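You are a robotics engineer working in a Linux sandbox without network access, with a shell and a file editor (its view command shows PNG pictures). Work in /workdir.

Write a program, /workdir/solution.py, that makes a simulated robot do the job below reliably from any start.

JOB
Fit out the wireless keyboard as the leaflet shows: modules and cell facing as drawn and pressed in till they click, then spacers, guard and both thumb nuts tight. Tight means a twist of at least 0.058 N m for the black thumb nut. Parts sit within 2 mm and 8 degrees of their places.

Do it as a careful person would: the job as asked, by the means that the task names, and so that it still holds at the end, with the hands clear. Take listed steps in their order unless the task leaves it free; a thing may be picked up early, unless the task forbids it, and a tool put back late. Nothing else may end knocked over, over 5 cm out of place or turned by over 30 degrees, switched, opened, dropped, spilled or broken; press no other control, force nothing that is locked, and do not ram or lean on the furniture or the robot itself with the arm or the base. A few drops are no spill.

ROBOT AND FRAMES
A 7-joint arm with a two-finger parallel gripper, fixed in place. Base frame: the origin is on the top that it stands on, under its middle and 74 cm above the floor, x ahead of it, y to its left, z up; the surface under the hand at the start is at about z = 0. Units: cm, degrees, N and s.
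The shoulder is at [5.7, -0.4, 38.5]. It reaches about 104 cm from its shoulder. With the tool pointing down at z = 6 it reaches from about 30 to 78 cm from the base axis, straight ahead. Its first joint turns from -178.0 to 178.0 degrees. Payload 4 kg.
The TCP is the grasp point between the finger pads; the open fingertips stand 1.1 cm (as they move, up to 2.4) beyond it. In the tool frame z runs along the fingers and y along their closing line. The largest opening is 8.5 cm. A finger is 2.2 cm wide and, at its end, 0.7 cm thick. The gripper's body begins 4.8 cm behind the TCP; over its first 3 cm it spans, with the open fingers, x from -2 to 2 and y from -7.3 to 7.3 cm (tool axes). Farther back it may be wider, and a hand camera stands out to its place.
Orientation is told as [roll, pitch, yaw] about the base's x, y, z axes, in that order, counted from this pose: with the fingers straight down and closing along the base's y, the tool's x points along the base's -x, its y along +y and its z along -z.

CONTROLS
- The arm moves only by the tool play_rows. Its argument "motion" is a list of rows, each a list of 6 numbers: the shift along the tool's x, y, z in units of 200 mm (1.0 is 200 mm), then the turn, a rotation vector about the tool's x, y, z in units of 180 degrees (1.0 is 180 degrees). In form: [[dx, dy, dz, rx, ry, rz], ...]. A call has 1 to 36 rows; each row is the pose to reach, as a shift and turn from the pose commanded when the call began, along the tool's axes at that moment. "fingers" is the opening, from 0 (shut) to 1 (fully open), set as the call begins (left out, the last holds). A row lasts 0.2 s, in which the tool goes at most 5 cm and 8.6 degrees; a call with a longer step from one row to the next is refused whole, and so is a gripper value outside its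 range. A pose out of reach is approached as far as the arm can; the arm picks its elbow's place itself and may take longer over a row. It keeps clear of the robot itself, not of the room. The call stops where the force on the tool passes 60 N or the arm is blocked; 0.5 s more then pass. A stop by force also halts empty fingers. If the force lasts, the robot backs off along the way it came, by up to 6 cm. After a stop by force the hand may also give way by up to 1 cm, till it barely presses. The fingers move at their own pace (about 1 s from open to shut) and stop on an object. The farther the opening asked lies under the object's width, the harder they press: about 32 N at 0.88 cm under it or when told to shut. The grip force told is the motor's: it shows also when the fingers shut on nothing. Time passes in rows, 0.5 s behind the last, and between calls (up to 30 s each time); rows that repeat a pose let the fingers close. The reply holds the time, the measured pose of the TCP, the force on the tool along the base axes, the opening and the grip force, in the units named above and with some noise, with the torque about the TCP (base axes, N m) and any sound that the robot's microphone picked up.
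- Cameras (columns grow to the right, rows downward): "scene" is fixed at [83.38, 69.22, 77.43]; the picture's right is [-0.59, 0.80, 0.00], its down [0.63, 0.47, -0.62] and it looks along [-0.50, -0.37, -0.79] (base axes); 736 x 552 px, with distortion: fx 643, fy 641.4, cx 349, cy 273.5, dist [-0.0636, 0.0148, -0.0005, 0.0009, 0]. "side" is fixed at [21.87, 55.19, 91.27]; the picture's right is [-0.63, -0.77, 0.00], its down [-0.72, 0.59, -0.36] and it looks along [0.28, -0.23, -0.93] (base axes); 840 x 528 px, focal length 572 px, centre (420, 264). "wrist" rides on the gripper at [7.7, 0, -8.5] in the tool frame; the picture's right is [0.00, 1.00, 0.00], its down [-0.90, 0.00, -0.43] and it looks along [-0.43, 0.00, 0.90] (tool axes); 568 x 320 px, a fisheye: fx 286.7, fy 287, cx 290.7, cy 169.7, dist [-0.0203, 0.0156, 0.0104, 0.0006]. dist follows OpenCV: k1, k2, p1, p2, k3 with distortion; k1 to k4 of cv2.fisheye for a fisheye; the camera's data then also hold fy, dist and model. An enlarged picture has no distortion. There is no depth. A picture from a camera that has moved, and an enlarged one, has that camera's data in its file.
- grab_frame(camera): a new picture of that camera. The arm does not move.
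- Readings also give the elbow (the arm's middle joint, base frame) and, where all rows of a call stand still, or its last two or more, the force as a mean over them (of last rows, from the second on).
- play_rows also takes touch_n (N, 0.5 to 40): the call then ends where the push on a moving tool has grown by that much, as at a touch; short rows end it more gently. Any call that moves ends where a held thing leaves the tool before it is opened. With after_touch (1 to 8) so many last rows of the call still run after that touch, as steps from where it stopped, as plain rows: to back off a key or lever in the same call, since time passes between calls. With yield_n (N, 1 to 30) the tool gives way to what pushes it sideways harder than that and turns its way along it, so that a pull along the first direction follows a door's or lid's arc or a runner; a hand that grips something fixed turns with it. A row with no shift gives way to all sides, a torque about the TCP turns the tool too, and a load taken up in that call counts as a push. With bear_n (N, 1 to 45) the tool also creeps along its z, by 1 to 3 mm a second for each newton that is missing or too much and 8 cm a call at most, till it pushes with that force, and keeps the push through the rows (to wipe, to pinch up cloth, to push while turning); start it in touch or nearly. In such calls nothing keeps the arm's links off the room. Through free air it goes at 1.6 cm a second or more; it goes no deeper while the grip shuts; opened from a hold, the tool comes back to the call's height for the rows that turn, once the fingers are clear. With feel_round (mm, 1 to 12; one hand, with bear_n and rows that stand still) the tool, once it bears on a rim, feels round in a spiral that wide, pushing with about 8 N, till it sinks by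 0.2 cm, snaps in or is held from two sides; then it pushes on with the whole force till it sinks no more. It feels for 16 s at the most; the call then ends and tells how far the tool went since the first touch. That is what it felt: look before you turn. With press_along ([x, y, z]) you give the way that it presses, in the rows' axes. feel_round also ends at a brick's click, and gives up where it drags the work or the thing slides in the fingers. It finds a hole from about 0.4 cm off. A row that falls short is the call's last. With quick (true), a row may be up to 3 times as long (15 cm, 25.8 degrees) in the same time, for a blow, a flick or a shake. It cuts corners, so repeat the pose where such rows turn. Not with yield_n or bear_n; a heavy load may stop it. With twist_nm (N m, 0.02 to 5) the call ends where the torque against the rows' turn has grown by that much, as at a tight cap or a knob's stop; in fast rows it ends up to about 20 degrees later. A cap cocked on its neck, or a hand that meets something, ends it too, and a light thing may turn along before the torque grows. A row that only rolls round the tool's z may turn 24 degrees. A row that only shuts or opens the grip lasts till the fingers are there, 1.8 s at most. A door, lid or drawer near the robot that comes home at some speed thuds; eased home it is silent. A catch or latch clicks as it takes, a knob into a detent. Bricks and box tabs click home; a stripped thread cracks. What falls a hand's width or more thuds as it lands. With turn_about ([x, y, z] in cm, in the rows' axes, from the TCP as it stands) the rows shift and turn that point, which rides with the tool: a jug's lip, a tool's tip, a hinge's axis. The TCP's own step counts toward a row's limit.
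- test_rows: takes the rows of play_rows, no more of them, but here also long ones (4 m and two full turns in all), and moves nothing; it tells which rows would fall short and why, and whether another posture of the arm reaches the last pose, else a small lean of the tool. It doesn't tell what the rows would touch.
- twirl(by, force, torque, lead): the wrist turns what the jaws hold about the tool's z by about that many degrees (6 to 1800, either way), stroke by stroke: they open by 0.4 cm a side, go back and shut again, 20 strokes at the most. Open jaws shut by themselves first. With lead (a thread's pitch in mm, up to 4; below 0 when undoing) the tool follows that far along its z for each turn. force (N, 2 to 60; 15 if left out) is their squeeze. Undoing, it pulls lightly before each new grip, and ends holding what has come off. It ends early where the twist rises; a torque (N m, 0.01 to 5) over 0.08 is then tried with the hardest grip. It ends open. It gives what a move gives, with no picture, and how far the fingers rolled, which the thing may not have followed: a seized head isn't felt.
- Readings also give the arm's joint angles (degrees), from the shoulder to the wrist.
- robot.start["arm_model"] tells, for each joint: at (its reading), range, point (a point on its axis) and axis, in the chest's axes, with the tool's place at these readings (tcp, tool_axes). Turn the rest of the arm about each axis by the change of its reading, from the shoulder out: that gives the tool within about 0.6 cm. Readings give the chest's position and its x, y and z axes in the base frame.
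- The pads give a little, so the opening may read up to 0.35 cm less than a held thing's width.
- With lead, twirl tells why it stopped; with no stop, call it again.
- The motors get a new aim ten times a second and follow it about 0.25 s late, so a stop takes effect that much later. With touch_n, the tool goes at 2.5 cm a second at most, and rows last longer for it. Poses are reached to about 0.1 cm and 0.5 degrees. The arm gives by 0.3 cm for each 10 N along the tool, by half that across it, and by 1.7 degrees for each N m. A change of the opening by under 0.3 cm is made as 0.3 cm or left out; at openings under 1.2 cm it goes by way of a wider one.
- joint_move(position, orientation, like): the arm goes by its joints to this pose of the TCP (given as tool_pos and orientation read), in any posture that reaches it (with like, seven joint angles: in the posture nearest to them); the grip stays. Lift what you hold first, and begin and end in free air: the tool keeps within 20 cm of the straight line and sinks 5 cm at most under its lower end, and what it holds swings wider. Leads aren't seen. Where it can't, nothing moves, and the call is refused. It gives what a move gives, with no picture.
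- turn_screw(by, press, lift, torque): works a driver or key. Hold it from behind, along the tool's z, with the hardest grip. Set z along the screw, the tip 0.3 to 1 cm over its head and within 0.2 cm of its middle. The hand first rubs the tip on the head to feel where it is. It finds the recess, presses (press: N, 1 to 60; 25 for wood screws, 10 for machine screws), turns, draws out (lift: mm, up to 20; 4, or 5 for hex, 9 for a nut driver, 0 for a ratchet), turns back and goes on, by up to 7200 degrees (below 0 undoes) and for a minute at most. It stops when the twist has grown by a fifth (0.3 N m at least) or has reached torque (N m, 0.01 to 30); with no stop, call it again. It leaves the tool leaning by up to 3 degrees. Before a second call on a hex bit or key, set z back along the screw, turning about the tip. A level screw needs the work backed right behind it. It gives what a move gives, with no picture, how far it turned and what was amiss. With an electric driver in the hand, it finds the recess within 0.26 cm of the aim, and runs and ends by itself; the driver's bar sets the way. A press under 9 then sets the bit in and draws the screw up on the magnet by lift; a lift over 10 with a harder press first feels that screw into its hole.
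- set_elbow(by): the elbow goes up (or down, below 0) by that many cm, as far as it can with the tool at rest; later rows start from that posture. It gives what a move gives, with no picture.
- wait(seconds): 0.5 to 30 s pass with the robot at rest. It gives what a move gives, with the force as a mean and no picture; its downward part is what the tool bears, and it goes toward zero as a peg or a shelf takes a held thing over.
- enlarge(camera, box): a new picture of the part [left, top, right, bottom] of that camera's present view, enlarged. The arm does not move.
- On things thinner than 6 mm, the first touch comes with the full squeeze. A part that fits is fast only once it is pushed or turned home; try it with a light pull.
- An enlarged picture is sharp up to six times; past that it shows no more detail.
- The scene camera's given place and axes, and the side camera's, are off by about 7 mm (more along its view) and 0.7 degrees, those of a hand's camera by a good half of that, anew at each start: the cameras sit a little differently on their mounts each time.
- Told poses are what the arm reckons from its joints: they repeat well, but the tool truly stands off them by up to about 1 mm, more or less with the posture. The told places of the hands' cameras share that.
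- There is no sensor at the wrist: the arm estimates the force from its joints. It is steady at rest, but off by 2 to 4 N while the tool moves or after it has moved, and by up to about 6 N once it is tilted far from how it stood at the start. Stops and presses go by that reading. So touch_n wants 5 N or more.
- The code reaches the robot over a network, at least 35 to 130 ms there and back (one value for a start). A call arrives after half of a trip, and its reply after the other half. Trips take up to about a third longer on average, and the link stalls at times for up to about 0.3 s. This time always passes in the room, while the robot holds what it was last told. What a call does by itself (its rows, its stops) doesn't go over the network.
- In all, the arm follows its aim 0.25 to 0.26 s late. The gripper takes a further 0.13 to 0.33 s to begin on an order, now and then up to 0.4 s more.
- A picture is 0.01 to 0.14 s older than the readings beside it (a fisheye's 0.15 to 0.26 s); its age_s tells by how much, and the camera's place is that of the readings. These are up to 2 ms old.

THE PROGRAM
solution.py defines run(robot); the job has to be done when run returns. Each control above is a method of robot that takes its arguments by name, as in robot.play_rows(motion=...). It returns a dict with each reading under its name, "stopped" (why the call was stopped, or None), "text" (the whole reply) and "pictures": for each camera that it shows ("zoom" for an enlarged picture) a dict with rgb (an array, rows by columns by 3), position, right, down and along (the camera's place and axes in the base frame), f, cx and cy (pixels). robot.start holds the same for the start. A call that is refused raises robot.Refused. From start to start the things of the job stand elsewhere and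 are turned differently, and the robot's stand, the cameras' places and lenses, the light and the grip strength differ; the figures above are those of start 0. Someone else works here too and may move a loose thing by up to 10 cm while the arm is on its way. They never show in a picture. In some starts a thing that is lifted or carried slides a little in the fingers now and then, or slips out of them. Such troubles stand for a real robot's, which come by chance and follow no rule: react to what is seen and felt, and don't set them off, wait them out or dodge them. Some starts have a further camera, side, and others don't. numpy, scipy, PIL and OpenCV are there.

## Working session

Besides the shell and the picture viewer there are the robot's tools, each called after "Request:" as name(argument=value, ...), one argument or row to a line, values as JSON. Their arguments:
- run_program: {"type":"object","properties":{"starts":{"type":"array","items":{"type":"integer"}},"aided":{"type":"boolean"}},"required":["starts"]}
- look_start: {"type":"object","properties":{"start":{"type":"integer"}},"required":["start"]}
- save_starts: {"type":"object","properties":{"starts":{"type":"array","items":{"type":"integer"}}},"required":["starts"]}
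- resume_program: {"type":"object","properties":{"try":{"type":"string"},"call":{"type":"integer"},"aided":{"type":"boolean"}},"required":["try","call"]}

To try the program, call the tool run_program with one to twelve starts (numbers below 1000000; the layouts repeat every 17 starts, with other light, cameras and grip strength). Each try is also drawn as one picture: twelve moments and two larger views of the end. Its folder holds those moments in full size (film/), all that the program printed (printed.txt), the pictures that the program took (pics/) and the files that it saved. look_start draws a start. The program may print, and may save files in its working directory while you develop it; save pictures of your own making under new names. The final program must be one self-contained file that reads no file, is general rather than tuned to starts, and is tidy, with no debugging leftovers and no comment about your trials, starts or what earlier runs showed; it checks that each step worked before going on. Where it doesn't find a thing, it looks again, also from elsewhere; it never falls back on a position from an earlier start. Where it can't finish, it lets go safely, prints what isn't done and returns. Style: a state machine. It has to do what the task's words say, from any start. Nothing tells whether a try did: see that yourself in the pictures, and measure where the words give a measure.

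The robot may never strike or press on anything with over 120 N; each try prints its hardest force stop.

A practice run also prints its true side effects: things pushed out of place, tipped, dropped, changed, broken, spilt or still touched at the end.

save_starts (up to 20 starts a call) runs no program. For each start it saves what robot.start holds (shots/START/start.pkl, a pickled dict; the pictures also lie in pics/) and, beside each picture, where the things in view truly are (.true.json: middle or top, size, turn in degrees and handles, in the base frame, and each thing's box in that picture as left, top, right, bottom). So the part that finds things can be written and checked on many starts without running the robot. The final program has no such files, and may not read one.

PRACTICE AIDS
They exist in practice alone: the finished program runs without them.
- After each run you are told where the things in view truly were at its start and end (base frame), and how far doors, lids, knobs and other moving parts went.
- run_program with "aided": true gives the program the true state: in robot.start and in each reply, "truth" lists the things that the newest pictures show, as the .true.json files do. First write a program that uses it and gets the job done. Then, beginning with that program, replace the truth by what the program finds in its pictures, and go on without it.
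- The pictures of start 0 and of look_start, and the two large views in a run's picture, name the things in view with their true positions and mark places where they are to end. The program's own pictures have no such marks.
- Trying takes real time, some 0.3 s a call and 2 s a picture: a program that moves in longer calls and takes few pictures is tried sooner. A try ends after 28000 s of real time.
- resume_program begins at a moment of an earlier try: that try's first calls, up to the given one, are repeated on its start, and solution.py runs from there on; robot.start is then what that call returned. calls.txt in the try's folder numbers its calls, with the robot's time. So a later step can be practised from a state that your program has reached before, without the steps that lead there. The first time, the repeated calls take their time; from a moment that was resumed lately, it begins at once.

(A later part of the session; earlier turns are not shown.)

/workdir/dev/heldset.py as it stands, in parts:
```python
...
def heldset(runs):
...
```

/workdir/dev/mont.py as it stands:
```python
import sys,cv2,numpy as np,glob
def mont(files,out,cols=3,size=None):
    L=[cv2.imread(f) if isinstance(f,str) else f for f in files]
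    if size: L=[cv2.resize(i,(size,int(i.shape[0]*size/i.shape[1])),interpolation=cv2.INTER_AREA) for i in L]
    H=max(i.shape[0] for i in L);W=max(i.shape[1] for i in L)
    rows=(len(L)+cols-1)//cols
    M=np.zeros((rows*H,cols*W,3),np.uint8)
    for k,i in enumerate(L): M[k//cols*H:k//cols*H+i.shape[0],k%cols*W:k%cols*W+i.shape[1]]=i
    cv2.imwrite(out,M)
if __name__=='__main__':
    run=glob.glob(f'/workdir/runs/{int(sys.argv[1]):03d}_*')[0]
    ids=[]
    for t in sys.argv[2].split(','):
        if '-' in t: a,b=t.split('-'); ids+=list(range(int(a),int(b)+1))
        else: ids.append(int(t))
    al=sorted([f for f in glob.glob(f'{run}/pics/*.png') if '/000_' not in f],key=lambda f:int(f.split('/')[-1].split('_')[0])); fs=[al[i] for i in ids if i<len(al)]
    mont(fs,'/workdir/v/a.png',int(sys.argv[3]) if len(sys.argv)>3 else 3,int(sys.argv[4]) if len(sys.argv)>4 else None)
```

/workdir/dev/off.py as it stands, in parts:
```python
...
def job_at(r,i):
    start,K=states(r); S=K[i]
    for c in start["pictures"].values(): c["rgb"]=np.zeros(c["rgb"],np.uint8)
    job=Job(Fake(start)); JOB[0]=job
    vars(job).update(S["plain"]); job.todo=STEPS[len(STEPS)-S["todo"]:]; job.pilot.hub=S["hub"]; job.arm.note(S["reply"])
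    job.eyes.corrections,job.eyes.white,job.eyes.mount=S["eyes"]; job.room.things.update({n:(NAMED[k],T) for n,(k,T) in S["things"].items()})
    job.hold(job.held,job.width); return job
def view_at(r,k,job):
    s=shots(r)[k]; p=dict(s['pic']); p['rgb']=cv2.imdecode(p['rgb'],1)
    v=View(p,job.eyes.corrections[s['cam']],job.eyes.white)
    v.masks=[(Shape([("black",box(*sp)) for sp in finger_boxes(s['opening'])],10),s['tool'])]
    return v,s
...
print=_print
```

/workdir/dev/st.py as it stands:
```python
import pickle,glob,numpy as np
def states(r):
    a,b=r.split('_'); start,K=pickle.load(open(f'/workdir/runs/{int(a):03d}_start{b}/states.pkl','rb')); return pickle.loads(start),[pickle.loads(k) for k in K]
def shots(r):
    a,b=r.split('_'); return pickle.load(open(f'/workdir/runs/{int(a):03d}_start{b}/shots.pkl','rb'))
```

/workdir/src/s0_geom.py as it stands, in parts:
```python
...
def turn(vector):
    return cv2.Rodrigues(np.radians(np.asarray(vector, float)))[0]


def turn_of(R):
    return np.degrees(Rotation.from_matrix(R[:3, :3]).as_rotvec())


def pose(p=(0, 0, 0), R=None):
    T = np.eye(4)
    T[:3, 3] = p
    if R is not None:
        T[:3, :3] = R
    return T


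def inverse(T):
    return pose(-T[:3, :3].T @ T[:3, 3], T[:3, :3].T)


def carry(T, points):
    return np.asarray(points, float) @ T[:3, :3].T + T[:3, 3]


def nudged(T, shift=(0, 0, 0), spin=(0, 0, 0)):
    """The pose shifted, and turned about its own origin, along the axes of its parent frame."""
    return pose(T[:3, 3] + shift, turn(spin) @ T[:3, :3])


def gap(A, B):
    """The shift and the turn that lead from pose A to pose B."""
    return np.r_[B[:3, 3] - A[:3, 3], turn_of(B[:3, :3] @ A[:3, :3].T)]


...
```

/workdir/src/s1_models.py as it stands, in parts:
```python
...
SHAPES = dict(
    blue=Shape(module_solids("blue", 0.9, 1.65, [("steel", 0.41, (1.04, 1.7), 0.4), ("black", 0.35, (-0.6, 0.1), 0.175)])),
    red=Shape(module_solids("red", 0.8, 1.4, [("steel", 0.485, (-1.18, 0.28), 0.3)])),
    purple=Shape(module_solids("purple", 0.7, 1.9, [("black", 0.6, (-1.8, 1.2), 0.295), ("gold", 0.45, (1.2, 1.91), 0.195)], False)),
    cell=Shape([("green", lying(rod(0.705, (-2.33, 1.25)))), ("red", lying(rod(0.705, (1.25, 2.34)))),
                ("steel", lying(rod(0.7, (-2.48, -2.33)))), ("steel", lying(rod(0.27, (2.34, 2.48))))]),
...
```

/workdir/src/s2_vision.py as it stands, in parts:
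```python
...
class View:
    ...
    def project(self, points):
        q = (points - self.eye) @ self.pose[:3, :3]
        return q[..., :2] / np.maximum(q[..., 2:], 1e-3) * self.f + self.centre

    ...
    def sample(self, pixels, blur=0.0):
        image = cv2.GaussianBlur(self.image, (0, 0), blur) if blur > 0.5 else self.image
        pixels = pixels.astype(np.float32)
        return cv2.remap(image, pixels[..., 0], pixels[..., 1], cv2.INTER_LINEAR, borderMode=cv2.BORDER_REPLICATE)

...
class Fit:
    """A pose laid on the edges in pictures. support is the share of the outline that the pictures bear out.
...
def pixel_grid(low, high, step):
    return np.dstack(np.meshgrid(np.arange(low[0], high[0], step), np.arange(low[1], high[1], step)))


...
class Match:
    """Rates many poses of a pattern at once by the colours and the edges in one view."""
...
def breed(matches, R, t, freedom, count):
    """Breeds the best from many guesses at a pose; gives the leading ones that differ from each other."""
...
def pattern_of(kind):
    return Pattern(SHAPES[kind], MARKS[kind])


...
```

```bash
cd /workdir; cat > dev/t21.py <<'EOF'
exec(open('/workdir/dev/heldset.py').read())
import time
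def follow2(kind, view, T, hand, wide=True):
    shape, dice, count, axes = SHAPES[kind], np.random.default_rng(0), 2000, hand[:3, :3]
    doubt=(0.15, 0.1, 0.06, 1, 2, 2)
    spins=range(0,60,15) if kind=='spacer' else (0,)
    out={}
    out['near']=[Fit(shape, nudged(T,axes@[0,y,0])@pose(R=turn(Z*s)), [view], (5,4,3,2), doubt, axes) for y in (0,-0.06,0.06) for s in spins]
    out['old']=[Fit(shape, T, [view], (14,10,6,4,3,2), doubt, axes)]
    out['dense']=[Fit(shape, nudged(T,axes@[x,y,0])@pose(R=turn(Z*s)), [view], (5,4,3,2), doubt, axes) for y in (0,-0.06,0.06,-0.12,0.12) for x in (-0.07,0.07) for s in spins]
    matches = [Match(pattern_of(kind), view, T[:3, 3], shape.radius + 1)]
    freedom = np.diag([1, 0, 1, 0, 1, 0]) @ block_diag(axes, axes).T
    steps = 0.35 * dice.normal(size=(count, 6)) @ freedom
    others = breed(matches, Rotation.from_rotvec(steps[:, 3:]).as_matrix() @ T[:3, :3], T[:3, 3] + steps[:, :3], freedom, 3)
    out['bred']=[Fit(shape, g, [view], (8,6,4,3,2), doubt, axes) for g in others]
    return out
for tag,kind,v,T,hand in heldset(sys.argv[1:]):
    if kind=='guard': continue
    o=follow2(kind,v,T,hand); s=f'{tag:9} {kind:6}'
    for k,f in o.items():
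        b=max(f,key=lambda f:f.support); g=gap(inverse(hand)@T,inverse(hand)@b.pose)
        s+=f' | {k} {b.support:.2f} {g[0]:5.2f} {g[1]:5.2f} {g[2]:5.2f} {g[3]:3.0f} {g[4]:3.0f} {g[5]:3.0f}'
    print(s,flush=True)
EOF
(python dev/t21.py 21_0 21_1 21_2 > v/t21a.txt &  python dev/t21.py 21_3 21_4 21_5 > v/t21b.txt; wait); cat v/t21a.txt v/t21b.txt | cut -c1-200 | awk '{ if ($5<0.75 && $2!="nut" || $5<0.55) print }'
```

```text
21_0:38   blue   | near 0.50  0.02  0.05 -0.03  -1  -1  -1 | old 0.50 -0.00  0.04 -0.01  -0  -2  -0 | dense 0.91 -0.05  0.04 -0.03   0  -0   0 | bred 0.48 -0.36  0.04  0.41   0  -5   1
21_0:41   blue   | near 0.51  0.02 -0.00  0.01   0   2   0 | old 0.79  0.06 -0.00 -0.00   0   0   0 | dense 0.79  0.06 -0.00 -0.00   0   0   0 | bred 0.54 -0.16  0.01  0.31  -0  -3   0
21_0:44   red    | near 0.44  0.02 -0.06 -0.00  -0  -0  -0 | old 0.47  0.03 -0.05 -0.01  -0  -0   1 | dense 0.44 -0.07 -0.05 -0.00  -0  -0  -0 | bred 0.42  0.06 -0.05 -0.04  -0  -1   1
21_0:45   red    | near 0.49  0.03 -0.05  0.01  -0   1   1 | old 0.46  0.03 -0.05  0.00  -0   1   1 | dense 0.52  0.05 -0.05 -0.01  -0  -1   1 | bred 0.48  0.09 -0.05 -0.15   0  -4   1
21_0:47   red    | near 0.55  0.00 -0.06 -0.01  -0  -0   1 | old 0.55  0.00 -0.06 -0.00  -0  -0   1 | dense 0.54 -0.05 -0.01 -0.00   0  -0   1 | bred 0.28  1.07  0.06  0.54  -0  59  -1
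21_0:48   red    | near 0.52 -0.02  0.03  0.00   0  -0   0 | old 0.51 -0.02  0.03  0.00   0  -0   0 | dense 0.56 -0.08  0.07  0.00  -0   0   0 | bred 0.56 -0.47  0.02  0.63   0  -5   0
21_0:52   red    | near 0.60 -0.03  0.05  0.01   0   0  -0 | old 0.66 -0.03  0.06 -0.02  -1   0  -0 | dense 0.66 -0.03  0.06 -0.01  -1   0  -0 | bred 0.47 -0.21  0.04  0.16   0  -5   1
21_0:53   red    | near 0.63  0.00 -0.01  0.01  -1  -0  -0 | old 0.61  0.00 -0.01  0.00  -1  -0  -0 | dense 0.42  0.07 -0.02 -0.00  -0   0   0 | bred 0.54  0.03 -0.02 -0.08  -0  -2  -0
21_0:55   red    | near 0.59  0.02 -0.02 -0.00  -0  -0  -0 | old 0.58  0.02 -0.02 -0.00  -0  -0  -0 | dense 0.48  0.05 -0.03  0.01  -0   2   1 | bred 0.49  0.85 -0.01  0.89  -0  59  -0
21_0:56   red    | near 0.65  0.04  0.01 -0.06   0   1   0 | old 0.66  0.04  0.01 -0.06   0   1   0 | dense 0.48 -0.07  0.05  0.03  -1   2   0 | bred 0.51 -0.06  0.02  0.08  -0  -1   0
21_0:60   red    | near 0.46 -0.03  0.03  0.02  -0  -1  -0 | old 0.71 -0.05 -0.00 -0.03   1  -0  -0 | dense 0.71 -0.05 -0.00 -0.02   1  -0  -0 | bred 0.69 -0.08 -0.00  0.02   1  -1  -0
21_0:61   red    | near 0.68  0.02  0.05  0.00  -0   0  -0 | old 0.69  0.02  0.05  0.00  -0   0  -0 | dense 0.50  0.07  0.09  0.02  -0  -1   0 | bred 0.56 -0.21  0.07  0.27  -0  -6  -1
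21_0:63   red    | near 0.50  0.02 -0.04 -0.00  -0   3  -0 | old 0.42 -0.01  0.01  0.05   0   3   0 | dense 0.62  0.06  0.02  0.03   0   0  -0 | bred 0.55 -0.04  0.00  0.17   0  -1  -0
21_0:80   purple | near 0.44  0.04  0.02 -0.01   0   0   0 | old 0.50 -0.02  0.02  0.00   0   2   0 | dense 0.48 -0.07  0.02 -0.02   0  -1   0 | bred 0.89 -0.03  0.01 -0.27  -0  10   0
21_0:90   cell   | near 0.64 -0.03  0.06 -0.02  -0   0  -1 | old 0.64 -0.03  0.06 -0.02  -0   0  -1 | dense 0.65 -0.03  0.06 -0.01  -0   0  -1 | bred 0.40 -0.62  0.01  0.77  -0  -6  -0
21_0:93   cell   | near 0.73  0.01 -0.00  0.00  -0  -0   0 | old 0.72  0.01  0.00  0.00  -0  -0   0 | dense 0.74  0.00  0.00  0.01  -0  -0   0 | bred 0.74 -0.16 -0.03  0.20   0  -2   0
21_0:113  nut    | near 0.54 -0.02  0.03 -0.03  -0  -1   0 | old 0.54 -0.02  0.03 -0.02  -0  -1   0 | dense 0.54 -0.03  0.03 -0.01  -0  -1   0 | bred 0.70  0.06  0.03 -0.12  -0  -0   0
21_0:120  nut    | near 0.50 -0.02 -0.00 -0.01  -0   0   0 | old 0.49 -0.02 -0.00 -0.01  -0   0   0 | dense 0.52 -0.03 -0.00  0.01  -0   0   0 | bred 0.47 -0.22 -0.01  0.23   0  -2   0
21_0:122  nut    | near 0.52 -0.00 -0.03 -0.01  -0  -0   0 | old 0.52 -0.00 -0.03 -0.01  -0  -0   0 | dense 0.52 -0.02 -0.03  0.00  -0  -0   0 | bred 0.46  0.23 -0.01 -0.29  -0   3  -0
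21_1:39   blue   | near 0.46 -0.01  0.07  0.01  -0  -1  -0 | old 0.86 -0.06  0.07 -0.00   0  -0  -0 | dense 0.86 -0.06  0.07 -0.00   0  -0  -0 | bred 0.40 -0.71 -0.00 -0.59  -0  58   1
21_1:40   blue   | near 0.33  0.00  0.05 -0.01   1   1   0 | old 0.31 -0.04 -0.04 -0.01   0  -0   1 | dense 0.35 -0.06  0.10  0.02   0  -0  -0 | bred 0.58  1.06  0.01  0.10   0 -61  -1
21_1:50   red    | near 0.67 -0.01  0.06  0.03   0   0   0 | old 0.65 -0.00  0.07 -0.01  -2   0   1 | dense 0.54 -0.02  0.08 -0.02  -1   0  -1 | bred 0.77  0.13  0.07 -0.19  -2   2   1
21_1:51   red    | near 0.55  0.03 -0.03 -0.03  -0  -2  -0 | old 0.52  0.02 -0.09 -0.00  -1  -2  -0 | dense 0.64  0.04 -0.09  0.01  -0   0  -1 | bred 0.43 -0.52  0.01  1.21  -0  10  -1
21_1:53   red    | near 0.48 -0.01 -0.05  0.00  -0   0  -0 | old 0.32  0.03 -0.01 -0.00  -0   0  -0 | dense 0.58  0.04 -0.11 -0.00  -0   0  -0 | bred 0.42 -0.56 -0.03 -0.55  -0  63  -0
21_1:57   purple | near 0.70 -0.00 -0.05  0.02  -0   2  -0 | old 0.70 -0.00 -0.05  0.02  -0   2  -0 | dense 0.88  0.05 -0.05 -0.00  -0   0  -0 | bred 0.56 -0.42 -0.02  0.54   0  -3   1
21_1:64   purple | near 0.62  0.02  0.02  0.01  -0   1  -0 | old 0.90  0.06  0.02  0.01  -0   0  -0 | dense 0.90  0.06  0.02  0.01  -0   0  -0 | bred 0.90  0.04  0.02  0.04  -0  -0  -0
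21_1:65   purple | near 0.29 -0.01 -0.04 -0.00  -0   0  -0 | old 0.37  0.11 -0.04  0.00  -0  -1  -0 | dense 0.40 -0.09 -0.04 -0.01  -0   0  -0 | bred 0.57 -0.60 -0.04  0.37  -0  11  -0
21_1:105  nut    | near 0.52  0.00  0.05 -0.02  -0  -0  -0 | old 0.51  0.00  0.05 -0.02  -0  -0  -0 | dense 0.47 -0.01  0.05 -0.01  -0  -0  -0 | bred 0.32  0.45  0.01 -0.58  -0 -39  -0
21_1:106  nut    | near 0.22  0.01 -0.07 -0.00   0   0  -0 | old 0.45  0.07 -0.02  0.02  -0   0  -0 | dense 0.46  0.07 -0.02  0.01  -0   0  -0 | bred 0.59 -0.21  0.01  0.40  -0  43   0
21_1:110  nut    | near 0.53 -0.02 -0.06 -0.01   0   1   0 | old 0.56 -0.02 -0.06 -0.01   0   0   0 | dense 0.58 -0.04 -0.06 -0.01  -0  -1   0 | bred 0.59 -0.68 -0.02  0.77   0  -1   0
21_2:54   red    | near 0.70  0.01 -0.03  0.04   1   3  -0 | old 0.90  0.06 -0.03  0.00   1   0  -1 | dense 0.91  0.06 -0.03  0.00   1   0  -1 | bred 0.92  0.09 -0.03 -0.03   0  -0  -1
21_2:59   red    | near 0.47  0.02  0.01 -0.02   0  -1  -1 | old 0.82 -0.02  0.04 -0.03   0   2  -0 | dense 0.82 -0.02  0.04 -0.03   0   2  -0 | bred 0.66 -0.14  0.03  0.13   0   0  -0
21_2:60   red    | near 0.67 -0.02 -0.01  0.01  -0   0   0 | old 0.67 -0.02 -0.01  0.01  -0   0   0 | dense 0.60 -0.05  0.03  0.01   0   1   0 | bred 0.63 -0.05 -0.01  0.05  -0  -0   0
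21_2:62   red    | near 0.56  0.01  0.01  0.02   1   1   0 | old 0.72  0.05 -0.03 -0.00   0  -0   0 | dense 0.76  0.07 -0.04 -0.02   0   0   0 | bred 0.43 -0.02 -0.03  0.06  -0  -6  -1
21_2:65   purple | near 0.65 -0.01  0.04 -0.02   0   1   0 | old 0.90 -0.11  0.04 -0.03   0  -1   0 | dense 0.76 -0.09  0.04 -0.01   0   1   0 | bred 0.68 -0.31  0.03  0.24   0  -4   0
21_2:68   purple | near 0.64  0.02  0.00 -0.01   0   1  -0 | old 0.78  0.05  0.00 -0.02   0  -1  -0 | dense 0.78  0.06  0.00 -0.03   0  -0  -0 | bred 0.69  0.20  0.02 -0.23   0   1  -0
21_2:69   purple | near 0.51  0.02  0.02  0.00   0   1  -1 | old 0.51  0.02  0.03 -0.00   0  -1  -1 | dense 0.53  0.04  0.02 -0.00   0   0  -1 | bred 0.68  0.01  0.00 -0.21   0 -10   0
21_2:74   purple | near 0.71  0.01  0.03 -0.00  -0   1   0 | old 0.80  0.04  0.03 -0.01  -0   0  -0 | dense 0.81  0.04  0.03 -0.01  -0   0  -0 | bred 0.83  0.15  0.03 -0.16  -0   1   0
21_2:88   spacer | near 0.50 -0.02  0.02 -0.01  -5   0  30 | old 0.29 -0.08  0.04 -0.01   0   1   0 | dense 0.66 -0.09  0.01 -0.02  -5   1  31 | bred 0.33 -1.07 -0.03  1.17   0  47  -0
21_2:92   spacer | near 0.32  0.04 -0.02 -0.01  -0   1  15 | old 0.29 -0.06 -0.05 -0.02   0  -0   0 | dense 0.97 -0.04  0.10 -0.05   0  -0   0 | bred 0.23 -0.96 -0.00  0.94  -0  49   0
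21_3:45   blue   | near 0.43 -0.00  0.02  0.02  -0  -1   0 | old 0.82 -0.04 -0.02 -0.03  -0  -0  -0 | dense 0.83 -0.04 -0.02 -0.02  -0  -0  -0 | bred 0.82 -0.04 -0.02 -0.03  -0  -0  -0
21_3:47   blue   | near 0.46 -0.01 -0.01 -0.01  -0  -1  -0 | old 0.84 -0.05 -0.01 -0.04  -0  -0  -0 | dense 0.84 -0.05 -0.01 -0.04  -0  -0  -0 | bred 0.83 -0.02 -0.01 -0.08  -0   0  -0
21_3:55   red    | near 0.69  0.00 -0.03 -0.01  -0   1   0 | old 0.69  0.00 -0.03 -0.01  -0   1   0 | dense 0.51 -0.03 -0.08 -0.02  -0   1   0 | bred 0.67 -0.07 -0.03  0.09  -0   1   0
21_3:56   red    | near 0.63 -0.03 -0.01  0.02  -0  -0  -0 | old 0.53 -0.04 -0.02 -0.00   0  -1   0 | dense 0.58 -0.05 -0.06 -0.01  -0  -0  -0 | bred 0.60 -0.01 -0.01 -0.01  -0   0  -0
21_3:58   red    | near 0.48 -0.00  0.05  0.02   0   3   0 | old 0.62 -0.04 -0.00  0.01   0   0  -0 | dense 0.63 -0.04 -0.00  0.01   0   0  -0 | bred 0.60 -0.01  0.00 -0.03   0   0  -0
21_3:59   red    | near 0.42 -0.01  0.07  0.02  -0  -1  -0 | old 0.41 -0.01  0.07  0.02  -0  -1  -0 | dense 0.49 -0.10  0.07  0.01   0   0  -0 | bred 0.59  0.12  0.05 -0.25   0   4   0
21_3:66   red    | near 0.70  0.00  0.02  0.01  -0  -0   0 | old 0.70  0.00  0.02  0.01  -0  -0   0 | dense 0.46 -0.05 -0.03  0.01  -0   2   0 | bred 0.56 -0.22 -0.02  0.33   0  -3   0
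21_3:67   red    | near 0.60 -0.02  0.03  0.00  -0  -0  -0 | old 0.60 -0.02  0.03  0.00  -0  -0  -0 | dense 0.49 -0.04  0.08 -0.01   0   1   0 | bred 0.58  0.15  0.03 -0.24   0   2   0
21_3:69   red    | near 0.58 -0.01  0.03 -0.01   0   0   0 | old 0.58 -0.01  0.03 -0.01   0   0   0 | dense 0.53 -0.05 -0.02 -0.01  -0   1   0 | bred 0.42 -0.45 -0.00  0.40  -0 -17   0
21_3:81   purple | near 0.39  0.02  0.04  0.01  -0   1   0 | old 0.46 -0.01  0.03  0.00   0   2   0 | dense 0.47 -0.07  0.03 -0.00   0  -1   0 | bred 0.62 -0.27  0.02  0.08   0   9   1
21_3:91   cell   | near 0.74  0.01  0.06 -0.02  -0   0   0 | old 0.74  0.01  0.06 -0.02  -0   0   0 | dense 0.74  0.00  0.06 -0.01  -0   0   0 | bred 0.59 -0.60  0.02  0.70   0  -7   0
21_3:97   spacer | near 0.72 -0.07  0.03 -0.04  -1  -1  45 | old 0.43 -0.07 -0.07 -0.02   0  -0  -2 | dense 0.84 -0.10  0.03 -0.02  -1  -2  45 | bred 0.24 -0.29  0.01  0.23   0  -1  -0
21_3:104  spacer | near 0.58  0.10  0.00  0.01  -0   0  16 | old 0.24  0.11 -0.02  0.01   0   0  -0 | dense 0.82  0.10  0.01  0.01  -0  -0  15 | bred 0.20 -1.07 -0.01  1.52  -0  34   0
21_3:105  spacer | near 0.37 -0.00 -0.07  0.00  -0  -0  28 | old 0.24  0.12  0.00  0.02   0  -0  -0 | dense 0.93  0.12  0.03  0.01   0  -0  15 | bred 0.20 -0.93  0.03  1.39  -0  33   1
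21_3:107  spacer | near 0.36  0.05 -0.06 -0.00   0   1  28 | old 0.25  0.14  0.01  0.02   0  -0  -0 | dense 0.95  0.14  0.04  0.01   0  -0  15 | bred 0.26 -0.70  0.07  1.14  -0   1   0
21_3:108  spacer | near 0.38  0.04 -0.07  0.00   0   0  28 | old 0.23  0.13  0.01  0.02   0  -0  -0 | dense 0.87  0.13  0.03  0.02  -0  -1  15 | bred 0.23 -0.88  0.05  1.37  -1   6   0
21_3:109  spacer | near 0.57  0.12 -0.03  0.00   0  -0  15 | old 0.26  0.13  0.08  0.02  -0   0   0 | dense 0.82  0.12 -0.03  0.02  -0  -1  15 | bred 0.34 -0.57  0.02  1.03  -0   3   0
21_3:114  spacer | near 0.38  0.07 -0.03  0.00  -0  -0  45 | old 0.27  0.13 -0.02  0.02   0   0  -0 | dense 0.93  0.13  0.00 -0.00  -0  -0  15 | bred 0.26 -0.55  0.04  0.61   0 -10   0
21_4:41   blue   | near 0.51  0.03 -0.03 -0.00  -0  -1  -0 | old 0.77 -0.03  0.02 -0.02  -0   0   0 | dense 0.77 -0.03  0.02 -0.02  -0   0   0 | bred 0.72  0.03  0.02 -0.11  -0   1   0
21_4:44   red    | near 0.53  0.01 -0.05 -0.03   0  -0   0 | old 0.53  0.02  0.00  0.01   0   2   1 | dense 0.57 -0.09  0.01 -0.00  -0   1  -0 | bred 0.53  0.01 -0.00  0.03   0   2   1
21_4:45   red    | near 0.54 -0.00  0.04 -0.02   0  -2  -0 | old 0.53  0.02 -0.01  0.00  -0  -0  -0 | dense 0.53 -0.09  0.00 -0.01  -0  -0  -1 | bred 0.45 -0.14 -0.02  0.23   0  -2  -0
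21_4:47   red    | near 0.59  0.04 -0.02 -0.02   0   0  -0 | old 0.60  0.04 -0.02 -0.02   0   0  -0 | dense 0.51  0.05 -0.02  0.01  -0   2  -1 | bred 0.46 -0.06 -0.03  0.12   0  -1  -0
21_4:48   red    | near 0.39 -0.00  0.05  0.01  -0  -1  -0 | old 0.56 -0.03  0.04 -0.01   0   1  -0 | dense 0.52 -0.05  0.03 -0.01  -1  -1   0 | bred 0.55 -0.04  0.04  0.01   0   0  -0
21_4:52   red    | near 0.46  0.02 -0.07 -0.01   0   0   0 | old 0.52 -0.03 -0.08 -0.00   1   3   1 | dense 0.50 -0.06 -0.13 -0.01   0   0   0 | bred 0.34 -0.96 -0.04  1.20   0  -1   0
21_4:53   red    | near 0.47 -0.00  0.04 -0.01   0  -0   0 | old 0.47 -0.01  0.04 -0.01   0  -0   0 | dense 0.50  0.06  0.05 -0.03  -0  -3  -0 | bred 0.53  0.03  0.04 -0.06  -0   0  -0
21_4:55   red    | near 0.57  0.05  0.04 -0.04   0   0   0 | old 0.57  0.05  0.04 -0.03   0   0   0 | dense 0.52  0.07  0.04 -0.01  -0   2  -0 | bred 0.57  0.06  0.04 -0.05   0   0   0
21_4:58   purple | near 0.33  0.01  0.09 -0.01   0  -0   0 | old 0.55  0.03 -0.16  0.10   0   7   0 | dense 0.43  0.05  0.09  0.02   0  -2   0 | bred 0.52 -0.05  0.02  0.28   0  -1   0
21_4:59   purple | near 0.44  0.04 -0.00 -0.04  -0  -1   0 | old 0.94  0.09 -0.01  0.02   0  -0   0 | dense 0.94  0.10 -0.01  0.02   0  -0   0 | bred 0.68 -0.10  0.02  0.27  -0  -1  -0
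21_4:64   purple | near 0.71  0.04 -0.03 -0.01  -0   0  -0 | old 0.69  0.02 -0.03  0.02  -0   0  -0 | dense 0.71  0.05 -0.03 -0.01  -0   0  -0 | bred 0.54 -0.21 -0.01  0.27  -0   1  -0
21_4:66   purple | near 0.62 -0.01 -0.03 -0.01  -0  -0  -0 | old 0.61 -0.01 -0.03 -0.01  -0  -0  -0 | dense 0.47 -0.05 -0.03  0.01  -0   1  -0 | bred 0.64  0.11 -0.03 -0.17  -0   1  -0
21_4:67   purple | near 0.35 -0.04  0.04 -0.01   0  -0   1 | old 0.32 -0.09  0.02 -0.00  -0   3   0 | dense 0.35 -0.05  0.04 -0.00   0   0   1 | bred 0.86 -0.01  0.02 -0.30  -0  14   0
21_4:74   purple | near 0.74  0.02  0.01  0.02  -0   0  -0 | old 0.73  0.02  0.01  0.02  -0   0  -0 | dense 0.54  0.06  0.01 -0.01  -0  -1  -0 | bred 0.75  0.02  0.01  0.01  -0   0  -0
21_4:77   cell   | near 0.70 -0.01  0.03  0.00  -0  -0  -0 | old 0.70 -0.01  0.03  0.00  -0  -0  -0 | dense 0.73 -0.02  0.03  0.01  -0  -0  -0 | bred 0.71 -0.16  0.03  0.15   0  -1   0
21_4:78   cell   | near 0.65 -0.02  0.03 -0.01  -0  -0  -0 | old 0.66 -0.02  0.03 -0.02  -0  -0  -0 | dense 0.64 -0.03  0.03 -0.01  -0  -0  -0 | bred 0.59 -0.61  0.02  0.69   0  -8   0
21_4:95   spacer | near 0.45 -0.03 -0.08 -0.01  -3  -0  15 | old 0.33  0.05  0.04 -0.01  -0   1   1 | dense 0.58 -0.13 -0.08 -0.01  -3   1  15 | bred 0.24 -1.74 -0.02  1.76  -0  58   0
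21_4:96   spacer | near 0.52  0.04  0.07 -0.01   0   0   2 | old 0.25 -0.01 -0.05 -0.00   0  -0  -0 | dense 0.56 -0.12 -0.03 -0.02  -3  -1  14 | bred 0.25 -1.06  0.05  1.18  -0  10   0
21_4:97   spacer | near 0.40 -0.03 -0.02  0.00  -2  -0  15 | old 0.20 -0.06 -0.04 -0.01   0   0   0 | dense 0.51  0.08  0.10 -0.00  -0  -1   2 | bred 0.25 -0.36  0.00  0.23   0   3  -0
21_4:98   spacer | near 0.43 -0.02 -0.05  0.00  -2  -0  15 | old 0.36 -0.02  0.07 -0.02  -0   0   1 | dense 0.57 -0.13 -0.05 -0.02  -3   1  15 | bred 0.19 -1.56 -0.00  1.71  -0 -90  -0
21_4:99   spacer | near 0.48  0.03  0.08 -0.00  -0   0   2 | old 0.19 -0.04 -0.06 -0.01   0   0   0 | dense 0.58 -0.12 -0.03 -0.01  -3  -1  14 | bred 0.26 -1.13  0.05  1.30  -0  10   1
21_4:100  spacer | near 0.44 -0.03 -0.04  0.01  -2  -0  15 | old 0.20  0.03 -0.05  0.00   0   0  -0 | dense 0.61 -0.11 -0.03 -0.01  -3  -1  14 | bred 0.22 -1.79  0.03  1.83  -0  58   1
21_4:101  spacer | near 0.52  0.06  0.08 -0.00  -0   1   2 | old 0.22  0.02 -0.05  0.00   0  -1  -0 | dense 0.59 -0.11 -0.03 -0.01  -2  -1  14 | bred 0.20 -1.10  0.05  1.09  -1  56   1
21_4:102  spacer | near 0.38 -0.03 -0.01  0.01  -2  -0  15 | old 0.21 -0.03 -0.04  0.00   0  -1   0 | dense 0.50  0.07  0.10 -0.00   0  -0   2 | bred 0.20 -1.12 -0.01  1.10  -0  56   0
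21_4:103  spacer | near 0.42 -0.04 -0.04  0.00  -2  -0  15 | old 0.25  0.01 -0.06 -0.00   1   0   0 | dense 0.61 -0.10 -0.03 -0.00  -3  -2  14 | bred 0.22 -1.40 -0.01  1.48  -0  49   0
21_4:104  spacer | near 0.47 -0.04 -0.01 -0.00  -2  -0  15 | old 0.20 -0.06 -0.03 -0.01   0   0   0 | dense 0.55 -0.12 -0.01 -0.01  -3  -1  15 | bred 0.20 -0.57  0.00  0.55   0   4   0
21_4:105  spacer | near 0.43 -0.05 -0.06  0.00  -2  -1  15 | old 0.36 -0.03  0.06 -0.01  -0  -0   1 | dense 0.59 -0.12 -0.06 -0.01  -3  -1  15 | bred 0.27 -1.22  0.02  1.28  -1  58   1
21_5:43   blue   | near 0.49 -0.02  0.04  0.02   0  -1   0 | old 0.86 -0.06 -0.01 -0.01   0  -0   0 | dense 0.86 -0.06 -0.01 -0.01   0  -0   0 | bred 0.64 -0.21  0.01  0.21   0  -2   0
21_5:52   blue   | near 0.64 -0.00 -0.02 -0.03   0   1  -0 | old 0.88  0.00 -0.03 -0.07  -0  -0  -0 | dense 0.89 -0.00 -0.03 -0.06  -0  -0  -0 | bred 0.89  0.00 -0.03 -0.07  -0  -0  -0
21_5:57   red    | near 0.39 -0.01  0.01 -0.01   1   0  -2 | old 0.60 -0.02  0.03 -0.01   1   0  -4 | dense 0.38 -0.06 -0.01  0.00   1  -0  -1 | bred 0.35 -0.14 -0.00  0.16   1  -3  -0
21_5:58   red    | near 0.60 -0.01 -0.06  0.01   1   0   0 | old 0.60 -0.01 -0.06 -0.00   1  -0   0 | dense 0.36 -0.08 -0.13  0.00   0  -1  -1 | bred 0.60 -0.06 -0.06  0.08   0   0   0
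21_5:69   red    | near 0.68 -0.00 -0.00 -0.00   0   0   0 | old 0.68  0.00 -0.00 -0.01   0   0   0 | dense 0.55 -0.03 -0.05 -0.01   0  -0  -0 | bred 0.55 -0.18  0.01  0.22  -0  -3  -1
21_5:72   red    | near 0.44 -0.00  0.03 -0.03   1  -1   1 | old 0.41 -0.01 -0.02 -0.01  -0  -1  -0 | dense 0.67 -0.09 -0.04  0.02   1   2  -0 | bred 0.79  0.12 -0.02 -0.27   0   4  -0
21_5:76   red    | near 0.38 -0.00 -0.07 -0.00   0  -0  -1 | old 0.42 -0.07 -0.11  0.00   0  -1   0 | dense 0.50  0.06 -0.11  0.01  -0  -0   0 | bred 0.31 -1.12 -0.01  1.30  -0 -22  -1
21_5:77   red    | near 0.36 -0.00 -0.01  0.00   0   0   1 | old 0.38  0.03  0.01  0.01   0   0  -1 | dense 0.37  0.06 -0.01 -0.00   0   0   1 | bred 0.35 -0.40 -0.02  0.38   0  -8   2
21_5:81   red    | near 0.39  0.01  0.08  0.01   0   1  -2 | old 0.48  0.06  0.13  0.03  -0  -0   0 | dense 0.50  0.07  0.13  0.02  -0  -0   0 | bred 0.32 -0.74  0.01  1.21   0 -13   0
21_5:82   red    | near 0.57 -0.02  0.00 -0.03   0  -1   1 | old 0.50  0.03  0.07  0.01   0   1  -2 | dense 0.55  0.04  0.06  0.00  -0   0   0 | bred 0.56 -0.31  0.05  0.49  -0  -2   1
21_5:84   red    | near 0.48  0.01  0.00 -0.02   0  -1   1 | old 0.50  0.02  0.01  0.00   0   0  -0 | dense 0.53  0.07  0.06  0.01   0   0   0 | bred 0.32  0.21  0.04  1.18   0  41   1
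21_5:101  cell   | near 0.72 -0.02 -0.00  0.01   0  -0   0 | old 0.71 -0.02 -0.00  0.01   0  -0   0 | dense 0.72 -0.03  0.00  0.02   0  -0   0 | bred 0.52 -0.48  0.01  0.56  -0  -5  -0
21_5:118  spacer | near 0.45 -0.01 -0.05 -0.01  -0   2  -0 | old 0.89 -0.11 -0.01 -0.04  -0   0   0 | dense 0.47  0.06  0.08 -0.01   1  -1   1 | bred 1.00 -0.06 -0.02  0.00  -0   4   1
```

```bash
cd /workdir; cat > dev/t22.py <<'EOF'
exec(open('/workdir/dev/off.py').read())
from mont import mont
np.set_printoptions(precision=4,suppress=True)
r='21_4'; j=job_at(r,20); L=[]
for k in range(96,106):
    v,s=view_at(r,k,j)
    rel=inverse(s['tool'])@v.told
    print(k, rel[:3,3], turn_of(rel), v.f, v.centre, s['opening'], np.array(s['pic']['right']), s['pic']['position'])
    # rectify on plane x=0 of the hand
    g=pixel_grid((-2,-1.5),(2,3),0.01); P=carry(s['tool'],np.dstack([np.zeros(g.shape[:2]),g]).reshape(-1,3))
    im=v.sample(v.project(P).reshape(g.shape)); L.append(np.clip(im[:,:,::-1]*1.5,0,255).astype(np.uint8))
    if k>96:
        a,b=[cv2.cvtColor(x,cv2.COLOR_BGR2GRAY).astype(np.float32) for x in (L[0],L[-1])]
        res=cv2.matchTemplate(b,a[40:300,60:340],cv2.TM_CCOEFF_NORMED); print('    shift',np.array(cv2.minMaxLoc(res)[3])-[60,40],cv2.minMaxLoc(res)[1])
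mont(L,'/workdir/v/a.png',5,320)
EOF
python dev/t22.py
```

```text
96 [ 7.675   0.0142 -8.4344] [-19.9188 -20.0317  88.3673] 1566.1 [252.4 -38.7] 1.04 [ 0.0004 -1.      0.0073] [74.09 20.47 16.88]
97 [ 7.698   0.0404 -8.4939] [-19.8576 -20.015   88.3806] 1572.0 [249.4 -39.9] 1.04 [ 0.0006 -1.     -0.0052] [74.14 20.38 16.9 ]
    shift [ 2 -2] 0.996399998664856
98 [ 7.7011  0.0105 -8.4526] [-19.857  -20.0362  88.3892] 1572.0 [249.4 -39.9] 1.04 [ 0.0004 -1.     -0.0054] [74.14 20.31 16.89]
    shift [-1  2] 0.9965013861656189
99 [ 7.6863  0.0249 -8.4442] [-19.8802 -20.0489  88.3707] 1572.0 [249.4 -39.9] 1.04 [ 0.001  -1.      0.0033] [74.18 20.42 16.86]
    shift [1 1] 0.9980274438858032
100 [ 7.6895  0.0205 -8.4445] [-19.8573 -20.0344  88.3715] 1572.0 [249.4 -39.9] 1.04 [ 0.0007 -1.     -0.0054] [74.2  20.37 16.89]
    shift [0 2] 0.9971011877059937
101 [ 7.7028  0.0205 -8.4625] [-19.8534 -20.0019  88.3815] 1572.0 [249.4 -39.9] 1.04 [ 0.0006 -1.     -0.0051] [74.12 20.34 16.89]
    shift [0 2] 0.9950906038284302
102 [ 7.6846  0.0448 -8.4343] [-19.9039 -20.0545  88.4022] 1572.0 [249.4 -39.9] 1.04 [ 0.0004 -1.      0.0035] [74.12 20.43 16.84]
    shift [3 1] 0.9971263408660889
103 [ 7.6833  0.0158 -8.4425] [-19.9061 -20.0003  88.4067] 1566.1 [252.4 -38.7] 1.04 [ 0.0005 -1.     -0.0062] [74.04 20.3  16.94]
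    shift [0 1] 0.9976930618286133
104 [ 7.6944  0.0449 -8.4326] [-19.9247 -20.032   88.3856] 1554.5 [249.5 -39.4] 1.04 [ 0.0007 -1.      0.004 ] [74.15 20.38 16.88]
    shift [3 3] 0.9984954595565796
105 [ 7.6784 -0.0029 -8.4362] [-19.8573 -20.023   88.3679] 1566.1 [252.4 -38.7] 1.04 [-0.0079 -1.     -0.0053] [74.1  20.38 16.86]
    shift [-2  2] 0.9972894787788391
```

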